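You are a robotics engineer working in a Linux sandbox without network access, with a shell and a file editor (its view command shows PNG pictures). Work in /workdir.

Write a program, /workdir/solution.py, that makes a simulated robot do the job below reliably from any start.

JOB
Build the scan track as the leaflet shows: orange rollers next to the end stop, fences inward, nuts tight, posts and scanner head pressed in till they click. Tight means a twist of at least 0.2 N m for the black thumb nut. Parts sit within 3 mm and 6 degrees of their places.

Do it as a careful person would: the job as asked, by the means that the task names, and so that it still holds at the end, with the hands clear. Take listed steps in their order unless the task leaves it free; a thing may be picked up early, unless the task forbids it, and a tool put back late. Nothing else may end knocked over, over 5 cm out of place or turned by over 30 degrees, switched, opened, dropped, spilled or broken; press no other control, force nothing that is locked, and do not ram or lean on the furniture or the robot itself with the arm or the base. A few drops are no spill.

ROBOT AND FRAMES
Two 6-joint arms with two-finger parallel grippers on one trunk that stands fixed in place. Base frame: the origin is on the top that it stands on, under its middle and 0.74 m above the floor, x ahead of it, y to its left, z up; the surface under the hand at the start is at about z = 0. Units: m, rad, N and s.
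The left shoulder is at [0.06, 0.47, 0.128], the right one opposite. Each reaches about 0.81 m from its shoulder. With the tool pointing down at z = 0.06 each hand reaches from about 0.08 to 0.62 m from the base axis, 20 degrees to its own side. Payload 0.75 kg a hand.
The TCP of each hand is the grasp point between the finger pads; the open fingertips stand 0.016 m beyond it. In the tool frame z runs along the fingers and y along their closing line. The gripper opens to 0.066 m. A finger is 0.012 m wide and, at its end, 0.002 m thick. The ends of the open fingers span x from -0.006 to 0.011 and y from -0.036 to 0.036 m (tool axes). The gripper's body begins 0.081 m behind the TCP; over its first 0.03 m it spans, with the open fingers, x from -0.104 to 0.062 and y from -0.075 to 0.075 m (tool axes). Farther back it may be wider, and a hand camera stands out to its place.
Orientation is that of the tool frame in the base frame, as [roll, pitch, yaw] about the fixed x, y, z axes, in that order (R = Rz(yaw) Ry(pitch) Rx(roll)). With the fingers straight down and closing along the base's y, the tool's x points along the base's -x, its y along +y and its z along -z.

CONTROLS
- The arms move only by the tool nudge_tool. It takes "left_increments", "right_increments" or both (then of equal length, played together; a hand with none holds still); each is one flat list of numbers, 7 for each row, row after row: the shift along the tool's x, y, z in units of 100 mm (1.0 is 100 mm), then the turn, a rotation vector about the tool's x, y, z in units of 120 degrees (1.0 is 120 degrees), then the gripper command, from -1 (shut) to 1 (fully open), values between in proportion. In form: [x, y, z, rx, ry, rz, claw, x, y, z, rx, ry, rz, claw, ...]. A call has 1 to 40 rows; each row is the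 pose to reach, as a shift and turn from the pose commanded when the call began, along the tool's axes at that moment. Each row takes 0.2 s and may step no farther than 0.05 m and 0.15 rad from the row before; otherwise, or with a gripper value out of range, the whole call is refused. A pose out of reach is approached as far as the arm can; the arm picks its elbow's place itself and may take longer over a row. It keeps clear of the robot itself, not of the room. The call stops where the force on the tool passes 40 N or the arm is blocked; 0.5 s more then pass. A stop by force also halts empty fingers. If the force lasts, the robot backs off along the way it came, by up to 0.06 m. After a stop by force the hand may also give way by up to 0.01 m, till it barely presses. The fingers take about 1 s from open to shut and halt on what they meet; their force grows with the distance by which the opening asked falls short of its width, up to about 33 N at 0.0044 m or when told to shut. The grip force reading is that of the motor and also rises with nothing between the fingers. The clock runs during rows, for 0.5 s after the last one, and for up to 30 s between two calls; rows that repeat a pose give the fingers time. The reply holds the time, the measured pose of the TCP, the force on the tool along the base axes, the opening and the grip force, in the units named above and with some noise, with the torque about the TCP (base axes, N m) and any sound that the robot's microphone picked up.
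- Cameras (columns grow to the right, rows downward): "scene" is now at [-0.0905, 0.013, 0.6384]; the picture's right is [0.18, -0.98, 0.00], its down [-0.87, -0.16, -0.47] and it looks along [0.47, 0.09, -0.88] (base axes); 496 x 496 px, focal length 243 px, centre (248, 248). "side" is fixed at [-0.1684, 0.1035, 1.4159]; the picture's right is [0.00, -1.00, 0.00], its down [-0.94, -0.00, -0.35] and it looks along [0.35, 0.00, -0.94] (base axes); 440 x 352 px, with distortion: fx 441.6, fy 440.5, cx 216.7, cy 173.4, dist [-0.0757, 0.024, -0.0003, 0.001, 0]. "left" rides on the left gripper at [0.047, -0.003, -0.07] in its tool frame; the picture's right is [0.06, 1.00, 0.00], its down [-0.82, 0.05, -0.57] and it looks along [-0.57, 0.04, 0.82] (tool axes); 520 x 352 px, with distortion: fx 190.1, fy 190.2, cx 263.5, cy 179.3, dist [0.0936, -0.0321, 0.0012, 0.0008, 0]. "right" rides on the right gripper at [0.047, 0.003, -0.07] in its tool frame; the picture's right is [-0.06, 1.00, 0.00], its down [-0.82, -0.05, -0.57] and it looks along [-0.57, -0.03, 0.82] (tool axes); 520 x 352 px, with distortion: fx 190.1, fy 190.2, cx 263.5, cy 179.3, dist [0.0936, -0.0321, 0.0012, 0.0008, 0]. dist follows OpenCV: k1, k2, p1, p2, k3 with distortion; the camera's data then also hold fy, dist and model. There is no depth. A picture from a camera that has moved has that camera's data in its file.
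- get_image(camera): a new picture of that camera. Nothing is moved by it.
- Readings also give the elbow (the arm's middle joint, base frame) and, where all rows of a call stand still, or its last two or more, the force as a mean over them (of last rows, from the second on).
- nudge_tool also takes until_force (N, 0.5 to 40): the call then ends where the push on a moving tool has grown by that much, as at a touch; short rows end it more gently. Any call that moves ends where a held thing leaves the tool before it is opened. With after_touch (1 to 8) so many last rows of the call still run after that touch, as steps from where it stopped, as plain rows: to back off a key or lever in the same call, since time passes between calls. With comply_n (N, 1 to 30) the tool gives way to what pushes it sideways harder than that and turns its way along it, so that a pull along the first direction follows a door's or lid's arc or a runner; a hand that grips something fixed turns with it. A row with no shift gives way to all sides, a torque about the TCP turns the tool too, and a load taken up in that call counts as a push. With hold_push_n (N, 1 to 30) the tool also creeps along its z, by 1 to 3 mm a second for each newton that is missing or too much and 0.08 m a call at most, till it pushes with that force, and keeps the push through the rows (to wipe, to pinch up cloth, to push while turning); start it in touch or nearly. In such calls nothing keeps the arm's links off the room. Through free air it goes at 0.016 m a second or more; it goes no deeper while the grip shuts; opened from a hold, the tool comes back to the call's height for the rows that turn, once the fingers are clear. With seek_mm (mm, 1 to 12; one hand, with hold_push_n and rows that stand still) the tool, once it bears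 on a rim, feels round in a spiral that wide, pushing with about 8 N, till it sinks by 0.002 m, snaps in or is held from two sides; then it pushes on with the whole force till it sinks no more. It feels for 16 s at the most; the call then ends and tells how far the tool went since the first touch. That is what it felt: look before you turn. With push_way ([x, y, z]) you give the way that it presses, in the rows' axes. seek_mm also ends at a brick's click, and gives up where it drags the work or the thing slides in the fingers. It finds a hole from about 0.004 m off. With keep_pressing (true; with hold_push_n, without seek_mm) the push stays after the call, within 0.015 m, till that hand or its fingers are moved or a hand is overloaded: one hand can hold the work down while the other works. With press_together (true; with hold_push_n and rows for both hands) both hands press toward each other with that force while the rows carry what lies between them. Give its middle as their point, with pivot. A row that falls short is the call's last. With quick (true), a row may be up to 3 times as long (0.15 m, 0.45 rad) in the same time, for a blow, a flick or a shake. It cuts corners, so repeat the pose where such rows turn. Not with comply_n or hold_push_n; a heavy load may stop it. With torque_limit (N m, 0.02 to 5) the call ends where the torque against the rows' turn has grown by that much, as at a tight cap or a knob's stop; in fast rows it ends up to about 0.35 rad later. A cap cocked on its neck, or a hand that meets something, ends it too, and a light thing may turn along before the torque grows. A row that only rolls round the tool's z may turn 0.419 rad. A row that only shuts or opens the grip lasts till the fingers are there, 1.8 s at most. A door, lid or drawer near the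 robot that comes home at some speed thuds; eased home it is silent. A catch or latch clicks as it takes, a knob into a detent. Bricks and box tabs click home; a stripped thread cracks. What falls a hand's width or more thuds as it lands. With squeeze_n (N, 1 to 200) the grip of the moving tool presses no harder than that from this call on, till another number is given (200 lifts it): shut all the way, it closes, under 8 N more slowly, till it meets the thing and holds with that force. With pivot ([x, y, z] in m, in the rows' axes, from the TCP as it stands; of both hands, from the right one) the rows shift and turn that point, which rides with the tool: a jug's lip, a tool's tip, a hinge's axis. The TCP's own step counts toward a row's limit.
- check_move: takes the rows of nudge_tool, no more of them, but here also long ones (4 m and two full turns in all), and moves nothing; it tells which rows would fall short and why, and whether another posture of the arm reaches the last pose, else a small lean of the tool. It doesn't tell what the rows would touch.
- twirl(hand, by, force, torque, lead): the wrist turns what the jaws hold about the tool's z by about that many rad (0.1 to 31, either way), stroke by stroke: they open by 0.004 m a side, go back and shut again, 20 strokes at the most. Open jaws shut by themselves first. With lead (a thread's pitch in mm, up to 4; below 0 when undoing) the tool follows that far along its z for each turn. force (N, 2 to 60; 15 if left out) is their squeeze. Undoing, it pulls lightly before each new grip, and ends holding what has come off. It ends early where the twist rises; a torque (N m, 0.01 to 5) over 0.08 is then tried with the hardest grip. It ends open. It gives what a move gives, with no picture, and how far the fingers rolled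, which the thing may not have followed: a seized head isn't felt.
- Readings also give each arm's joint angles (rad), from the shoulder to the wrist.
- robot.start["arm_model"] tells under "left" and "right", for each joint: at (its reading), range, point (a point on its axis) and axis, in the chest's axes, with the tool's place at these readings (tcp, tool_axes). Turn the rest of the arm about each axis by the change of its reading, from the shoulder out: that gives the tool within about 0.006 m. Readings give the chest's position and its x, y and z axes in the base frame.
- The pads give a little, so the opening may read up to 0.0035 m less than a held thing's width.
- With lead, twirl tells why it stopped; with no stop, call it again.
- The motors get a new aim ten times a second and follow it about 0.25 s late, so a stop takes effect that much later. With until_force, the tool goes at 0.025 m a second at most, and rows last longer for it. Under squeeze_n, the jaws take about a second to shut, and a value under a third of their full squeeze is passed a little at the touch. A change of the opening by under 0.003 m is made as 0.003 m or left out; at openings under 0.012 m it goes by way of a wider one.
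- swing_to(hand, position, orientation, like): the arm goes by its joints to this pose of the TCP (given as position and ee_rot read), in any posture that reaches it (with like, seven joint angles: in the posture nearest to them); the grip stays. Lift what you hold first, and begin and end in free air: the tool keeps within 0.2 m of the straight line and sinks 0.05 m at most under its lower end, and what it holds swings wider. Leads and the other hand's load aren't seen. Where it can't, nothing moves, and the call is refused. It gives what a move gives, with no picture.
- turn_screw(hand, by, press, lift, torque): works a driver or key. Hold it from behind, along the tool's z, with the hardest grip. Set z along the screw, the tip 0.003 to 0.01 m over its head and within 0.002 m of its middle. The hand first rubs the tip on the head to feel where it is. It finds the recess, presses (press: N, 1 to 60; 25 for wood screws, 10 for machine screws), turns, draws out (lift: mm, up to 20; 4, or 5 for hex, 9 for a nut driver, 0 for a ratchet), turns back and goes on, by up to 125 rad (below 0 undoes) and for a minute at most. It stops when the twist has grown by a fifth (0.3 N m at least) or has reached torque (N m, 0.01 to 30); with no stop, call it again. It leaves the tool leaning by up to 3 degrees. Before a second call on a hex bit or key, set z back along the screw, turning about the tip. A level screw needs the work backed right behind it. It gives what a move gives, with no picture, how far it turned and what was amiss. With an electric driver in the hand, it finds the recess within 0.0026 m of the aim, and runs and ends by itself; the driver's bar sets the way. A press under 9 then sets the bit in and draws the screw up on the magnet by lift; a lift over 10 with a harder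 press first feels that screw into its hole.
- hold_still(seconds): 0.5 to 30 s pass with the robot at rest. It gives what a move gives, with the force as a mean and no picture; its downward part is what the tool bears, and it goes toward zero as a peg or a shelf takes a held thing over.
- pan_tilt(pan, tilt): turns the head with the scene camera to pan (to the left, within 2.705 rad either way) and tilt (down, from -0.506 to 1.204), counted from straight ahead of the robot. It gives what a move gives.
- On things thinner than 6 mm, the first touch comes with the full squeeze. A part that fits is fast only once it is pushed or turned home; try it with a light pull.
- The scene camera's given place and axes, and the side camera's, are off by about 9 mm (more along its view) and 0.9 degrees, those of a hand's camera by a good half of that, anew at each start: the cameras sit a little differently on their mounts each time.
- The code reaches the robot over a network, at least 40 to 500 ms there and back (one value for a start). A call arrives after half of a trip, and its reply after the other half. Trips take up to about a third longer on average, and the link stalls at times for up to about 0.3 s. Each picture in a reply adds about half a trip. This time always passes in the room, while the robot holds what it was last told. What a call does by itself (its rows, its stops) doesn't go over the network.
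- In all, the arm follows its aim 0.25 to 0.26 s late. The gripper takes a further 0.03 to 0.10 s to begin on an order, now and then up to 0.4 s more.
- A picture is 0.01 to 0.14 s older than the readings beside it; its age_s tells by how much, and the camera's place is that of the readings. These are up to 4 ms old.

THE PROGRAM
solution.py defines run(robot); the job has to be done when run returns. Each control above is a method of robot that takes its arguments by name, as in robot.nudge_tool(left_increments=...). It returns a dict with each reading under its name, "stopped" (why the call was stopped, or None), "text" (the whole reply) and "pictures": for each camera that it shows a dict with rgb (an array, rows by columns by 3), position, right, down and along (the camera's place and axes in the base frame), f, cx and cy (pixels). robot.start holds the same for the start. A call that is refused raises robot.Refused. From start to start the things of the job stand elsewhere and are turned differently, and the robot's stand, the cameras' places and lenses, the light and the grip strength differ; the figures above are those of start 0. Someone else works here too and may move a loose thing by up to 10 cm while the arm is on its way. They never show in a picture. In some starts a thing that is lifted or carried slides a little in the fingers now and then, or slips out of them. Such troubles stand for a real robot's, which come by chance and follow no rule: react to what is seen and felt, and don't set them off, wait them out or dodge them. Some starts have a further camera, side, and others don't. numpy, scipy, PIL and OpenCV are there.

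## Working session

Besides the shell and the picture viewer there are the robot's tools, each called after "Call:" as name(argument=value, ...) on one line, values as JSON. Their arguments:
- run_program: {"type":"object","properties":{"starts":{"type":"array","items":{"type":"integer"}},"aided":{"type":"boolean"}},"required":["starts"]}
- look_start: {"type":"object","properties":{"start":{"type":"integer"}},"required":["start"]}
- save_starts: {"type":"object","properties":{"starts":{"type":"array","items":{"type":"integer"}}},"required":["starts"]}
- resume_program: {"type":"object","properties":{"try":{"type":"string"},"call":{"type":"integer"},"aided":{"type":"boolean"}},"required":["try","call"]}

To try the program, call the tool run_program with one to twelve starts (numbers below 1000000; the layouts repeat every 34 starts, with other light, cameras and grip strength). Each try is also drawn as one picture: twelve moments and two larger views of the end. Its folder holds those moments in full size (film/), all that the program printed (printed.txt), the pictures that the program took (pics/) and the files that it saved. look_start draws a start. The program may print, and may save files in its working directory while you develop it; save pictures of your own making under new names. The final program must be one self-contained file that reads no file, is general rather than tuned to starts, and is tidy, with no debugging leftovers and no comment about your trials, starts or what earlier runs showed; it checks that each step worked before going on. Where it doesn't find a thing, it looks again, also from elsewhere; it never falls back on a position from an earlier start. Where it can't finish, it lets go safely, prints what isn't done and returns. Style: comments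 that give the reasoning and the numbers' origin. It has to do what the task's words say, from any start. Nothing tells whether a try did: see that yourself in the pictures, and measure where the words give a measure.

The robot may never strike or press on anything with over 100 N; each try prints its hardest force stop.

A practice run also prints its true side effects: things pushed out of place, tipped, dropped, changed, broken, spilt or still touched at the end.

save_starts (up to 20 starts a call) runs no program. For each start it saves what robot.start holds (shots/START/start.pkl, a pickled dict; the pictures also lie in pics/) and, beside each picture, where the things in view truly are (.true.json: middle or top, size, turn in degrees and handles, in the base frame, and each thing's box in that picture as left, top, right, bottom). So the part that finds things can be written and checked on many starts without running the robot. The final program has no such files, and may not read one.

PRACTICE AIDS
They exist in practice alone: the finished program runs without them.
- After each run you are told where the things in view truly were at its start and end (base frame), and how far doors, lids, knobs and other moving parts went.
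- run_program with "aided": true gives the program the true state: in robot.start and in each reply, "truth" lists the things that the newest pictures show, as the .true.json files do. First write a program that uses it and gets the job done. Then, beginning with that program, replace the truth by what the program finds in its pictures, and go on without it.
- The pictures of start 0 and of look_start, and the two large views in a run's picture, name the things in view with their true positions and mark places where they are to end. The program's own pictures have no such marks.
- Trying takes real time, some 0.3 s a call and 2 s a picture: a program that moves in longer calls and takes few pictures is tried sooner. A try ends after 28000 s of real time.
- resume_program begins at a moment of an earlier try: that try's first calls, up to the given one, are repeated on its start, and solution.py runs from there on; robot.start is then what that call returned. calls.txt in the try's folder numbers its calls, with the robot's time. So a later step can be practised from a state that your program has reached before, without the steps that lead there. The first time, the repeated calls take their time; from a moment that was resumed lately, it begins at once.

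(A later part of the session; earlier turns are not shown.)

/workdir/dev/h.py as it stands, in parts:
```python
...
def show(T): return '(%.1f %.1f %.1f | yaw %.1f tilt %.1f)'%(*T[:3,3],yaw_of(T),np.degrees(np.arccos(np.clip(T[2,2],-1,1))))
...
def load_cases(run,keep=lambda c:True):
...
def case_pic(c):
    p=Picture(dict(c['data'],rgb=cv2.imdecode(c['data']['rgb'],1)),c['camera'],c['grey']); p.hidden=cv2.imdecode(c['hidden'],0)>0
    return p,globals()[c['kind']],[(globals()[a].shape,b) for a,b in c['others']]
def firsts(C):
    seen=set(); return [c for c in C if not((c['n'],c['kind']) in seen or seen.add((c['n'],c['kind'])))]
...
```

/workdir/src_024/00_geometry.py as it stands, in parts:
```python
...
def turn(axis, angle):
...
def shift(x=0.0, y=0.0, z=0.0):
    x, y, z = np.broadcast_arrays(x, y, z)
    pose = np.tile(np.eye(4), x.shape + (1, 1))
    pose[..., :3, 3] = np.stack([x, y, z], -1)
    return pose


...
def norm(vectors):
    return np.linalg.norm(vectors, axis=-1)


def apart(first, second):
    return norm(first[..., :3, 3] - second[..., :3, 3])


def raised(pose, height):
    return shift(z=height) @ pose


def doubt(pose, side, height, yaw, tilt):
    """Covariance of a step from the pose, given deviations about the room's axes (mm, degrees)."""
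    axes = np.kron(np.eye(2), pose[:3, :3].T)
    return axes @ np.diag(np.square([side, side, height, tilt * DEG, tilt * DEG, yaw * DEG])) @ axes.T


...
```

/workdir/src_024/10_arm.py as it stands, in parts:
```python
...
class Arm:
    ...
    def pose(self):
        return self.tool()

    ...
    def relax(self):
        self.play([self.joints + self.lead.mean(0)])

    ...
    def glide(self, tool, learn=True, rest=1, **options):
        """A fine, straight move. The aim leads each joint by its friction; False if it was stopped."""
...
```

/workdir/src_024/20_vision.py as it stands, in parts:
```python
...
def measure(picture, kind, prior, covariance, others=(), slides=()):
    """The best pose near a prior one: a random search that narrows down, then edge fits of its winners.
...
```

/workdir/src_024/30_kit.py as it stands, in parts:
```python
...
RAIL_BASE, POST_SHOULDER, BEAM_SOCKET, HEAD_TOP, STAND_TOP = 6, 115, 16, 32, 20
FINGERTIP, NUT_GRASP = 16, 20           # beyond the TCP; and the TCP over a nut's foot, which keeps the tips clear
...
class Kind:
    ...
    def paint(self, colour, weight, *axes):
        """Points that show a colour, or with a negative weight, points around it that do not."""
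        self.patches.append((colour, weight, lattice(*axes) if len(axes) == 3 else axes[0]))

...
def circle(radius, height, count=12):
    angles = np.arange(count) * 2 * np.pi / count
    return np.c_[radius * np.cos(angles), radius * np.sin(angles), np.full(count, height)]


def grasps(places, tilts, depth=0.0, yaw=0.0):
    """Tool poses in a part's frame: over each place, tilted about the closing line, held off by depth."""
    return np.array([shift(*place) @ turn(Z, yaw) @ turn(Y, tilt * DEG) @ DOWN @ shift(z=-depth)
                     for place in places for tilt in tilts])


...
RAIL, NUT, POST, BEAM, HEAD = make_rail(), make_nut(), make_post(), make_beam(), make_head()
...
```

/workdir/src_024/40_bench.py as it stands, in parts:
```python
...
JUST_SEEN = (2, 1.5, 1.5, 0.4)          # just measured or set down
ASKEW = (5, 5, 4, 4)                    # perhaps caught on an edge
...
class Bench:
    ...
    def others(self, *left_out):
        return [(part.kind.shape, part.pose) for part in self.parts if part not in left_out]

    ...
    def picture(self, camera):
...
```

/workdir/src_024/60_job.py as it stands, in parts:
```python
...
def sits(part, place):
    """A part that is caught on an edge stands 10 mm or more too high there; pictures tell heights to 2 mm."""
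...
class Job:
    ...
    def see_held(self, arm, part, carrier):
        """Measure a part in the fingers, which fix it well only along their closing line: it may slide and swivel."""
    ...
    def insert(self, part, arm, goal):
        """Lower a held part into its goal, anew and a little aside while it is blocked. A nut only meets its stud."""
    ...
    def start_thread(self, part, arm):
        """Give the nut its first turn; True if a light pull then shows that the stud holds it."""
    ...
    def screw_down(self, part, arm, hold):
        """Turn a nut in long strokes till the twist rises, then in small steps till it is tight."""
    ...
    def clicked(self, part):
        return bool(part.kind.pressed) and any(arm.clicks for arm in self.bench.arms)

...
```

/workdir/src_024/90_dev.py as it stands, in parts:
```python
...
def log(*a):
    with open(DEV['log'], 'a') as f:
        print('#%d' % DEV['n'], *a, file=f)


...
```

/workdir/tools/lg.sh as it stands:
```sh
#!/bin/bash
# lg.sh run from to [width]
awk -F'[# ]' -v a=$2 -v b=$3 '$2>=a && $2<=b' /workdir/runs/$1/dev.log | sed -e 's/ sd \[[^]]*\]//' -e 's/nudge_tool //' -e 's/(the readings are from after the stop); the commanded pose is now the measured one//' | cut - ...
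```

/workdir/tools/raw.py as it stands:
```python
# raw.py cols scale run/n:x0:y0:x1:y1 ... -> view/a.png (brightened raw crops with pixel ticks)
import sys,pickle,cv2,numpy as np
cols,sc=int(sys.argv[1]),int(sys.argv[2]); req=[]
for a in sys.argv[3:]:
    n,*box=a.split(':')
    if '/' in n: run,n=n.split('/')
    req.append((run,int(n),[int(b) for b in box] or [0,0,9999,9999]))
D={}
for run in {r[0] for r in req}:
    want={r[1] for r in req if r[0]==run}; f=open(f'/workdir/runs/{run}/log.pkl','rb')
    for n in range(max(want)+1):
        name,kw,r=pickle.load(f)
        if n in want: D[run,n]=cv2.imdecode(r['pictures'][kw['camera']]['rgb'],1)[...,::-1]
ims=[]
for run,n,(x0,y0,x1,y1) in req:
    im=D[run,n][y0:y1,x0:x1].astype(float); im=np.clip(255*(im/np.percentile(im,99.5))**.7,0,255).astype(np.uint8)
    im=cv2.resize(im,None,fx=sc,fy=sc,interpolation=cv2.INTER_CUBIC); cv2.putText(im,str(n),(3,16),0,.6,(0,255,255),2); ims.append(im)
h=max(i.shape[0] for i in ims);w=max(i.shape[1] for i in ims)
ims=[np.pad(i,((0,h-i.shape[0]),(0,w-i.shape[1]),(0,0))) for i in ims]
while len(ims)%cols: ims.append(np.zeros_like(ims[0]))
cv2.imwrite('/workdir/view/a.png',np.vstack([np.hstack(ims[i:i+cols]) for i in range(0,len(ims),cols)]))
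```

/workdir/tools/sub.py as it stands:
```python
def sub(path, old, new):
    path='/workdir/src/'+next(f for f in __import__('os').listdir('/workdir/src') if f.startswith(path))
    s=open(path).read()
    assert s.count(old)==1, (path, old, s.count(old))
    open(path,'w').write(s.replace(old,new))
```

```bash
cd /workdir && tools/lg.sh 024_start137 352 364 150 | grep -v "fit " ; echo; tools/lg.sh 024_start128 612 624 150 | grep -v "fit "; echo; tools/lg.sh 024_start132 945 990 120 | grep -v "fit "; python3 tools/raw.py 2 2 024_start155/616:160:100:360:280 024_start155/$(grep -m1 -A3 "^#623 TROUBLE" runs/024_start155/dev.log >/dev/null; awk -F'[# ]' '$2>623 && /fit nut/ {print $2; exit}' runs/024_start155/dev.log)
```

```text
#352   pull 3 4.2 [-0.1 -0.2 -2.7]
#357   down 17.5 [ 0.28  0.48 17.76] [-1.  -0.3  1.7]
#358   down 12.5 [ 0.48  0.07 12.48] [-1.4  0.3  1.3]
#359 STOPPED stopped in row 2 (left hand): the force on the tool passed its limit at 40 N 
#359   down 8.5 [0.65 0.34 9.05] [-0.2 -0.6 -0.3]
#361   first turn 1.20 [-2.1 -5.9 -2.9] 0.12
#362   pull 3 0.9 [  1.5  -2.7 -22.4]

#612   pick 0 [-0.56  0.86 -0.67] [ 0.1 -0.1  1.1]
#613   closed 23.3 33.4 [1.0 0.2 1.3|0.2 0.1 -0.1] [0.94 0.49 4.15]
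#614   lifted 23.3 [ 0.4 -0.1 -2.4]
#618   down 17.5 [-0.83 -2.39 13.57] [-4.9 -6.1 -1.3]
#619   down 12.5 [-0.49 -0.14 11.72] [-2.9 -4.  -0.3]
#620 STOPPED stopped in row 2 (right hand): the force on the tool passed its limit at 40 N 
#620   down 8.5 [-0.9  -0.47  6.5 ] [-2.5 -2.6 -6.2]
#622   first turn 5.01 [ 5.3  6.7 10.4] 0.07
#623   pull 3 0.1 [ -8.3  -9.9 -10.2]

#947   pick 24 [-0.42 -0.28  1.  ] [ 0.4 -1.9  0.6]
#948   pick 10 [-0.3   0.69  0.08] [-0.1 -1.3  1.7]
#949   pick 0 [-0.72 -0.15  1.09] [ 0.5 -0.9  1.6]
#950   press [ 0.82  0.61 -0.18] [ 1.4 -5.1  3.7] 26.0
#951   press [ 1.2   1.19 -0.45] [ 1.47 -2.92  5.83] 26.0
#952   press [-0.13  1.53 -0.83] [ 1.09 -1.07  7.55] 26.1
#953   press [-0.53  1.61 -0.89] [ 1.24  0.17 12.07] 26.2
#954   press [-0.66  1.8  -1.24] [-0.51  3.66 13.31] 26.3
#955   press [-0.56  1.47 -1.27] [ 0.23  3.04 19.  ] 26.4
#956   press [-0.37  1.64 -1.43] [ 0.24  4.6  21.65] 26.4
#957   press [-0.29  1.81 -1.66] [-0.7   6.66 23.18] 26.5
#958   press [-0.39  1.7  -1.82] [-1.59  7.95 25.74] 26.5
#959   press [-0.2   1.79 -2.  ] [-1.89  9.59 28.84] 26.6
#960   press [-0.02  1.77 -2.23] [-1.98 11.33 31.73] 26.8
#961   press [ 0.57  1.94 -2.56] [-2.79 12.27 34.63] 26.9
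#965 TROUBLE the scanner head did not click
#965 PLAN scanner head left cost 0.5 final False (329.7 58.6 218.4|yaw 88.4 tilt 169.8) None
#970   pick 24 [ 0.29 -0.04 -0.55] [ 3.7 -4.9  2.4]
#971   pick 10 [ 0.81  0.52 -1.41] [ 4.  -4.7  2.5]
#972   pick 0 [ 0.54 -0.51  0.82] [-0.9  2.6  0.8]
#973   press [-0.39 -0.59  0.18] [ 3.3 -4.7  3.8] 26.1
#974   press [-0.29  0.2   0.03] [ 2.3  -3.88  5.06] 26.0
#975   press [-0.42  1.39 -0.08] [-0.38  0.59  3.97] 26.2
#976   press [-0.42  1.6  -0.23] [-1.54  0.5   6.45] 26.1
#977   press [-0.43  1.14 -0.47] [-2.22  1.39  9.9 ] 26.1
#978   press [-0.82  0.16 -0.59] [-1.4  -0.83 14.53] 26.2
#979   press [-0.92  0.16 -0.69] [-2.04 -1.4  17.87] 26.3
#980 TEXT heard: snap
#980   press [-0.64  0.03 -4.52] [-2.31 -1.56 18.48] 26.4
#985 END real 2464 s
```

```bash
cd /workdir && PYTHONPATH=tools:$PYTHONPATH python3 - <<'E'
from sub import sub
sub('30','''    kind.paint("red", 0.3, circle(3, -15, 6))
''','''    kind.paint("black", -0.3, circle(5, HEAD_TOP + 4, 6))
    kind.reversals = np.array([np.eye(4), shift(z=HEAD_TOP - 4.5) @ turn(Y, np.pi)])
''')
sub('30','''first_touch=16, least_found=0.2)
''','''first_touch=16, least_found=0.2, least_colour=0.25)
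''')
sub('30','''    most_turned = np.pi ''','''    reversals = alike           # and turns that leave it much the same to look at
    most_turned = np.pi ''')
sub('30','''("stand", [shift(z=STAND_TOP)]), 4.5''','''("stand", [shift(z=STAND_TOP)]), 6.0''')
E
cat > dev/t_head8.py <<'E'
from h import *
# close pictures of a loose head before its pick: true against reversed
for run in ['024_start109','024_start134','022_start100','021_start66','021_start41','018_start32','024_start138','024_start135','021_start36','021_start67','018_start33','023_start125','023_start112']:
    C=firsts(load_cases(run,lambda c:c['kind']=='HEAD' and c['by']=='see' and c['pose'][2,3]<40 and c['n']>300 and apart(c['camera'],c['pose'])<190))
    for c in C[:4]:
        p,k,o=case_pic(c); T=c['pose']
        fs=[measure(p,HEAD,T@r,doubt(T@r,*JUST_SEEN),o) for r in HEAD.reversals]
        print(run,c['n'],show(T),' || '.join('%s %.2f col %.2f -> %.2f'%(f.support,f.support.mean(),f.colour,f.support.mean()+.3*f.colour) for f in fs))
E
PYTHONPATH=dev:$PYTHONPATH python3 dev/t_head8.py
```

```text
024_start109 901 (554.9 -337.4 20.1 | yaw 145.8 tilt 90.0) [0.4  0.46 0.32] 0.39 col 0.05 -> 0.41 || [0.56 0.59 0.47] 0.54 col 0.83 -> 0.79
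024_start109 904 (554.7 -337.3 20.4 | yaw -171.3 tilt 89.9) [0.42 0.45 0.33] 0.40 col 0.00 -> 0.40 || [0.57 0.56 0.46] 0.53 col 0.62 -> 0.71
024_start134 885 (541.1 -378.9 22.2 | yaw -79.5 tilt 89.7) [0.4  0.6  0.69] 0.56 col 0.73 -> 0.78 || [0.31 0.5  0.51] 0.44 col 0.15 -> 0.48
024_start134 887 (541.3 -379.1 21.7 | yaw -0.5 tilt 88.7) [0.37 0.6  0.38] 0.45 col 0.52 -> 0.61 || [0.28 0.47 0.25] 0.34 col 0.00 -> 0.34
022_start100 914 (540.9 -376.5 22.1 | yaw 36.4 tilt 88.9) [0.36 0.6  0.64] 0.53 col 0.82 -> 0.78 || [0.27 0.48 0.46] 0.40 col 0.15 -> 0.45
022_start100 916 (541.4 -376.1 23.0 | yaw 30.8 tilt 85.9) [0.26 0.46 0.47] 0.39 col 0.61 -> 0.58 || [0.24 0.42 0.32] 0.33 col 0.00 -> 0.33
024_start138 1133 (499.0 70.5 20.0 | yaw 89.3 tilt 87.8) [0.5  0.52 0.44] 0.49 col 0.57 -> 0.66 || [0.45 0.41 0.31] 0.39 col 0.57 -> 0.56
024_start138 1135 (499.1 70.7 20.3 | yaw 89.9 tilt 86.4) [0.44 0.46 0.33] 0.41 col 0.24 -> 0.48 || [0.45 0.38 0.26] 0.36 col 0.50 -> 0.51
024_start138 1197 (147.8 -224.1 19.4 | yaw 120.2 tilt 87.8) [0.5  0.53 0.44] 0.49 col 0.56 -> 0.66 || [0.42 0.4  0.31] 0.38 col 0.41 -> 0.50
024_start138 1200 (147.4 -223.2 20.3 | yaw 119.1 tilt 87.8) [0.49 0.49 0.33] 0.43 col 0.25 -> 0.51 || [0.45 0.37 0.27] 0.36 col 0.40 -> 0.48
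024_start135 956 (514.4 -229.1 14.9 | yaw 62.5 tilt 1.5) [0.4  0.4  0.52] 0.44 col 0.77 -> 0.67 || [0.27 0.25 0.29] 0.27 col 0.33 -> 0.37
024_start135 959 (514.4 -229.3 15.2 | yaw 62.6 tilt 2.7) [0.37 0.35 0.43] 0.38 col 0.63 -> 0.57 || [0.25 0.21 0.23] 0.23 col 0.15 -> 0.28
021_start67 1032 (513.8 -230.1 16.2 | yaw 52.3 tilt 1.5) [0.34 0.33 0.38] 0.35 col 0.45 -> 0.49 || [0.27 0.26 0.24] 0.26 col 0.00 -> 0.26
023_start125 1296 (568.8 -198.4 20.4 | yaw 175.1 tilt 86.7) [0.47 0.43 0.43] 0.44 col 0.58 -> 0.62 || [0.39 0.38 0.25] 0.34 col 0.18 -> 0.39
023_start125 1298 (568.4 -198.3 20.6 | yaw 175.8 tilt 86.2) [0.53 0.45 0.37] 0.45 col 0.51 -> 0.60 || [0.49 0.41 0.24] 0.38 col 0.08 -> 0.41
023_start112 1015 (418.8 -182.3 20.5 | yaw -0.4 tilt 0.9) [0.45 0.4  0.37] 0.41 col 0.55 -> 0.57 || [0.38 0.32 0.27] 0.32 col 0.27 -> 0.40
023_start112 1018 (418.9 -182.2 20.5 | yaw -0.5 tilt 0.5) [0.45 0.38 0.39] 0.41 col 0.57 -> 0.58 || [0.4  0.31 0.29] 0.33 col 0.07 -> 0.35
023_start112 1067 (273.4 -199.5 21.4 | yaw 117.5 tilt 89.8) [0.43 0.39 0.33] 0.38 col 0.24 -> 0.45 || [0.46 0.44 0.35] 0.42 col 0.26 -> 0.49
023_start112 1072 (274.3 -200.7 20.6 | yaw 124.0 tilt 89.7) [0.47 0.45 0.38] 0.43 col 0.47 -> 0.57 || [0.34 0.28 0.26] 0.29 col 0.01 -> 0.30
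```

```bash
cd /workdir && PYTHONPATH=tools:$PYTHONPATH python3 - <<'E'
from sub import sub
sub('60','''doubt(before, *ASKEW), [before], part.kind.slides)''','''doubt(before, *ASKEW),
                        before @ part.kind.reversals, part.kind.slides)''')
sub('60','''        """Lower a held part into its goal, anew and a little aside while it is blocked. A nut only meets its stud."""
''','''        """Lower a held part into its goal, anew and a little aside while it is blocked; True if it is held fast there."""
''')
sub('60','''            if self.clicked(part) or (not goal.carrier and miss[Z] < 6):
                return
            if goal.carrier and kind is NUT:
                if norm(miss[:2]) < 2 and miss[Z] < touch + 3 and self.start_thread(part, arm):
                    return
            elif miss[Z] < (touch + kind.proud) / 2:
                self.see_held(arm, part, goal.carrier)
                # What is pressed in sticks already, and lifting it again would take its carrier along.
                if sits(part, goal) or (kind.pressed and part.pose[Z, 3] < goal.pose[Z, 3] + touch - 6):
                    return
            if not arm.glide(raised(arm.pose, max(touch + 12 - miss[Z], 5)), learn=False):
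''','''            if self.clicked(part) or (not goal.carrier and miss[Z] < 6):
                return self.clicked(part)
            low = arm.pose
            if goal.carrier and kind is NUT:        # it only comes to rest on its stud
                if norm(miss[:2]) < 2 and miss[Z] < touch + 3 and self.start_thread(part, arm):
                    return True
            elif miss[Z] < (touch + kind.proud) / 2:
                self.see_held(arm, part, goal.carrier)
                # What is to be pressed in needs only to have entered its hole.
                if part.pose[Z, 3] < goal.pose[Z, 3] + touch - 6 if kind.pressed else sits(part, goal):
                    return False
            if goal.carrier and goal.carrier.kind is BEAM and self.wedged(arm, goal.carrier):
                return True
            if not arm.glide(raised(arm.pose, max(touch + 12 - miss[Z] - (arm.pose - low)[Z, 3], 5)), learn=False):
''')
sub('60','''    def withdraw(self, arm):
''','''    def wedged(self, arm, carrier):
        """Whether a light carrier comes along when the hand rises by less than its pins' 16 mm; if so it is put back."""
        low, halfway = arm.pose, raised(carrier.pose, 4)
        arm.glide(raised(low, 10), learn=False)
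        fit = measure(self.bench.picture(arm.hand), carrier.kind, halfway, doubt(halfway, *LIFTED), self.bench.others(carrier))
        log('  wedged?', '%.1f of %.1f' % (fit.pose[Z, 3] - carrier.pose[Z, 3], arm.pose[Z, 3] - low[Z, 3]))
        if fit.score < carrier.kind.least_fit or fit.pose[Z, 3] < halfway[Z, 3]:
            return False
        for height in (4, 0, -4):
            arm.glide(raised(low, height), learn=False)
        return True

    def withdraw(self, arm):
''')
sub('60','''        self.insert(part, arm, goal)
        arm.relax()''','''        fast = self.insert(part, arm, goal)
        arm.relax()''')
sub('60','''goal if kind is NUT or self.clicked(part) else None     # the pull or the click has shown it''','''goal if fast or self.clicked(part) else None        # else a picture has to show it''')
sub('40','''FALLEN = ''','''LIFTED = (1.5, 4, 1, 0.7)               # perhaps lifted a little
FALLEN = ''')
sub('30','''FINGERTIP, NUT_GRASP = 16, 20           # beyond the TCP; and the TCP over a nut's foot, which keeps the tips clear
''','''FINGERTIP, NUT_GRASP = 16, 20           # beyond the TCP; and the TCP over a nut's foot, which keeps the tips clear
NUT_ASIDE = 1.5         # the tips' pads end 2 mm to one side of the tool's axis, so a nut is carried a little to the other
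''')
sub('30','''    kind.grasps = grasps([(0, 0, NUT_GRASP)], (-30, -20, -10, -4, 0, 4, 10, 20, 30))''','''    kind.grasps = grasps([(0, 0, NUT_GRASP)], (-25, -20, -15, -10, -4, 0, 4, 10)) @ shift(x=-NUT_ASIDE)''')
sub('60','''self.screw_down(part, move.arm, move.pick)''','''self.screw_down(part, move.arm, move.pick @ shift(x=NUT_ASIDE))''')
E
sed -n 1,100p src/00_geometry.py | grep -n "def shift" -A8; grep -n "def doubt" -A10 src/00_geometry.py
```

```text
41:def shift(x=0.0, y=0.0, z=0.0):
42-    x, y, z = np.broadcast_arrays(x, y, z)
43-    pose = np.tile(np.eye(4), x.shape + (1, 1))
44-    pose[..., :3, 3] = np.stack([x, y, z], -1)
45-    return pose
46-
47-
48-def invert(pose):
49-    return np.linalg.inv(pose)
82:def doubt(pose, side, height, yaw, tilt):
83-    """Covariance of a step from the pose, given deviations about the room's axes (mm, degrees)."""
84-    axes = np.kron(np.eye(2), pose[:3, :3].T)
85-    return axes @ np.diag(np.square([side, side, height, tilt * DEG, tilt * DEG, yaw * DEG])) @ axes.T
86-
87-
88-def lattice(*axes):
89-    return np.array(list(itertools.product(*axes)), float)
90-
91-
92-def spread(low, high, pitch):
```

```bash
cd /workdir && cat > dev/t_wedge.py <<'E'
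from h import *
# the lift test on pictures with the head held over a beam that has not moved, with the model put 0 or 9 mm too low
out=[]
for run in sorted(glob.glob('runs/02[24]*')):
    run=run[5:]
    C=firsts(load_cases(run,lambda c:c['kind']=='BEAM' and c['by'] in('see_held',) and any(a=='HEAD' and b[2,3]>165 for a,b in c['others'])))
    for c in C[:2]:
        p,k,o=case_pic(c); T=c['pose']; r=[]
        for low in (0,7,10,14):
            half=raised(T,4-low); f=measure(p,BEAM,half,doubt(half,*LIFTED),o); r.append('%.1f/%.2f'%(f.pose[2,3]-T[2,3]+low,f.score))
        print(run,c['n'],*r,flush=True)
E
PYTHONPATH=dev:$PYTHONPATH python3 dev/t_wedge.py
```

```text
022_start100 924 9.7/0.18 7.0/0.61 10.0/0.62 12.5/0.32
022_start100 933 -0.0/0.41 7.0/0.43 10.0/0.43 13.9/0.44
022_start11 892 -0.0/0.69 7.0/0.69 10.0/0.69 14.0/0.69
022_start11 901 0.0/0.61 7.0/0.61 10.0/0.61 14.0/0.61
022_start13 863 0.2/0.38 6.9/0.37 9.7/0.36 13.6/0.36
022_start13 872 -0.1/0.36 6.7/0.34 9.6/0.34 13.4/0.35
022_start15 880 -0.3/0.37 6.4/0.37 9.3/0.36 13.1/0.36
022_start15 888 -0.3/0.47 6.5/0.36 9.5/0.32 13.4/0.36
022_start17 886 -0.0/0.42 7.0/0.42 10.0/0.42 14.0/0.42
022_start17 895 0.3/0.46 7.1/0.48 10.1/0.41 14.9/0.36
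022_start18 883 0.1/0.45 6.9/0.46 9.9/0.46 13.8/0.46
022_start18 892 0.0/0.59 7.0/0.59 10.2/0.56 14.2/0.55
022_start20 888 0.0/0.43 6.9/0.42 9.9/0.42 13.9/0.43
022_start20 898 0.0/0.52 7.0/0.52 9.9/0.52 13.9/0.52
022_start21 891 0.0/0.49 6.8/0.49 9.6/0.49 13.5/0.49
022_start21 902 -0.1/0.50 6.7/0.49 9.6/0.32 13.5/0.38
022_start22 939 0.0/0.46 6.8/0.45 9.7/0.45 13.6/0.44
022_start22 947 0.0/0.47 6.9/0.47 9.9/0.46 13.8/0.46
022_start25 946 0.1/0.59 7.0/0.66 10.0/0.59 14.0/0.58
022_start25 956 0.0/0.64 7.0/0.64 10.0/0.64 14.0/0.64
022_start28 876 -0.0/0.49 7.0/0.49 9.9/0.49 13.9/0.48
022_start28 885 0.1/0.61 6.9/0.61 9.8/0.61 13.2/0.25
022_start29 941 0.0/0.46 6.9/0.45 9.9/0.45 13.8/0.45
022_start29 952 0.0/0.29 7.0/0.29 10.0/0.29 13.9/0.29
024_start109 914 -0.0/0.54 6.9/0.55 9.9/0.55 13.9/0.55
024_start109 926 4.7/0.31 6.9/0.40 9.9/0.40 13.9/0.40
024_start126 941 0.2/0.51 6.8/0.51 9.6/0.50 13.3/0.51
024_start126 952 -0.1/0.33 6.6/0.34 9.5/0.34 13.2/0.34
024_start128 939 -0.1/0.55 6.9/0.55 9.8/0.55 13.8/0.55
024_start128 946 -0.2/0.25 7.0/0.32 9.9/0.32 13.9/0.33
024_start132 926 0.0/0.50 7.0/0.50 9.9/0.49 13.9/0.49
024_start132 936 -0.2/0.30 7.0/0.30 10.0/0.32 14.0/0.32
024_start134 895 18.7/0.13 4.0/0.00 4.0/0.00 4.0/0.00
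024_start134 903 0.4/0.51 7.4/0.52 10.4/0.50 14.4/0.50
024_start135 968 -0.1/0.52 6.8/0.52 9.8/0.52 13.8/0.52
024_start135 978 -0.1/0.30 6.9/0.31 9.9/0.31 13.9/0.31
024_start136 867 0.3/0.70 7.0/0.70 9.8/0.71 13.5/0.72
024_start136 877 0.3/0.71 6.8/0.71 9.7/0.71 13.4/0.71
024_start137 941 0.0/0.56 7.0/0.55 10.0/0.54 14.0/0.54
024_start137 950 0.1/0.29 6.9/0.30 9.9/0.32 13.9/0.31
024_start138 942 -0.2/0.53 6.5/0.53 9.4/0.53 13.2/0.53
024_start138 950 0.1/0.39 6.7/0.42 9.7/0.42 13.7/0.42
024_start152 918 0.4/0.36 6.5/0.36 9.1/0.36 12.5/0.36
024_start152 930 -0.4/0.50 6.2/0.52 8.9/0.52 12.6/0.52
024_start155 886 0.0/0.43 7.0/0.43 9.9/0.42 13.9/0.43
024_start155 897 0.1/0.19 7.0/0.19 9.9/0.18 13.8/0.44
```

```bash
cd /workdir && (K=nut PYTHONPATH=dev:$PYTHONPATH python3 dev/t_plan.py $(seq 0 16) > /tmp/p1.txt & K=nut PYTHONPATH=dev:$PYTHONPATH python3 dev/t_plan.py $(seq 17 33) > /tmp/p2.txt; wait); cat /tmp/p1.txt /tmp/p2.txt | cut -c1-200
```

```text
0 nut L4!L8/0 L6!L9/0 R14(0,0)>t>L4!L9/0 R15(10,10)>t>L4!L9/0 11s
1 nut L4!L9/0 L14(0,0)!L28/0 L4!L8/0 L4!L8/0 6s
2 nut R14(0,0)>t>L4!L8/0 R15(10,10)>t>L4!L9/0 R4!R9/0 R4!R9/0 13s
3 nut R14(0,0)>t>L4!L8/0 R14(0,0)>t>L4!L8/0 R4!R9/0 R4!R8/0 9s
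4 nut R14(0,0)>t>L4!L8/0 R14(0,0)>t>L4!L8/0 R4!R8/0 R4!R9/0 11s
5 nut R14(0,0)>t>L4!L8/0 R14(0,0)>t>L4!L9/0 R4!R9/0 R4!R8/0 11s
6 nut R14(0,0)>t>L4!L8/0 R14(0,0)>t>L4!L9/0 R4!R9/0 R4!R9/0 10s
7 nut R14(0,0)>t>L4!L9/0 R14(0,0)>t>L4!L9/0 R4!R9/0 R5!R9/0 10s
8 nut R15(10,10)>t>L4!L9/0 R15(4,4)>t>L4!L9/0 R4!R9/0 R5!R8/0 15s
9 nut R16(15,15)>t>L4!L8/0 R16(15,15)>t>L4!L9/0 R4!R8/0 FAIL 12s
10 nut L6!L8/0 R14(0,0)>t>L4!L9/0 R14(0,0)>t>L4!L9/0 R4!R9/0 17s
11 nut R14(0,0)>t>L4!L8/0 R14(0,0)>t>L4!L9/0 R5!R9/0 R4!R8/0 11s
12 nut R16(15,15)>t>L4!L9/0 R16(15,15)>t>L4!L9/0 R4!R8/0 R4!R9/0 11s
13 nut R14(0,0)>t>L4!L9/0 R14(0,0)>t>L4!L8/0 R4!R8/0 R5!R8/0 12s
14 nut R14(0,0)>t>L4!L8/0 R4!R8/0 R15(10,10)>t>L4!L8/0 R4!R8/0 9s
15 nut R14(0,0)>t>L4!L9/0 R15(15,15)>t>L4!L9/0 R4!R8/0 R4!R9/0 10s
16 nut L4!L8/0 L6!L8/0 R16(0,0)>t>L6!L13/0 R14(4,4)>t>L4!L8/0 10s
17 nut R15(10,10)>t>L4!L9/0 R15(10,10)>t>L4!L8/0 R4!R9/0 R4!R9/0 10s
18 nut R14(0,0)>t>L4!L9/0 R14(4,4)>t>L4!L9/0 R4!R8/0 R4!R8/0 11s
19 nut L4!L8/0 L4!L8/0 L4!L8/0 R15(10,10)>t>L4!L9/0 9s
20 nut R14(0,0)>t>L4!L8/0 R14(0,0)>t>L4!L8/0 R4!R8/0 R4!R8/0 12s
21 nut R14(0,0)>t>L4!L8/0 R14(0,0)>t>L4!L9/0 R4!R9/0 R4!R9/0 10s
22 nut R14(0,0)>t>L4!L8/0 R14(0,0)>t>L4!L8/0 R4!R8/0 R4!R8/0 9s
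23 nut R4!L9/0 R6!L8/0 R4!R8/0 R4!R9/0 4s
24 nut L6!L8/0 R14(0,0)>t>L4!L8/0 R16(0,0)>t>L6!L12/0 R6!L8/0 11s
25 nut L15(4,4)>t>L4!L8/0 L16(15,15)>t>L4!L9/0 R17(4,4)>t>L6!L9/0 R4!R8/0 15s
26 nut R14(0,0)>t>L4!L9/0 R14(0,0)>t>L4!L9/0 R6!R12/0 R4!R9/0 10s
27 nut R14(0,0)>t>L4!L8/0 R15(10,10)>t>L4!L8/0 R4!R9/0 R4!R9/0 10s
28 nut R18(15,15)>t>L4!L8/0 R5!L9/0 R4!R9/0 R14(4,4)>t>R4!R9/0 11s
29 nut R15(10,10)>t>L4!L8/0 R15(10,10)>t>L4!L9/0 R4!R8/0 R4!L8/0 12s
30 nut R14(0,0)>t>L4!L8/0 R14(0,0)>t>L4!L9/0 R4!R9/0 R4!R9/0 10s
31 nut L4!L8/0 R14(0,0)>t>L4!L9/0 R7!R14/0 R11(0,0)!R8/0 13s
32 nut R14(0,0)>t>L4!L8/0 R15(10,10)>t>L4!L8/0 R4!R9/0 R4!R9/0 9s
33 nut R14(0,0)>t>L4!L8/0 R14(0,0)>t>L4!L8/0 R22(4,4)!L40/4 R4!L8/0 12s
```

```bash
cd /workdir && ls && wc -l src/*
```

```text
build.py
dev
pics
runs
shots
solution.py
src
src_017
src_018
src_021
src_022
src_024
start0
tools
view
   100 src/00_geometry.py
   240 src/10_arm.py
   371 src/20_vision.py
   293 src/30_kit.py
   254 src/40_bench.py
   158 src/45_plan.py
   217 src/50_survey.py
   422 src/60_job.py
   130 src/90_dev.py
  2185 total
```

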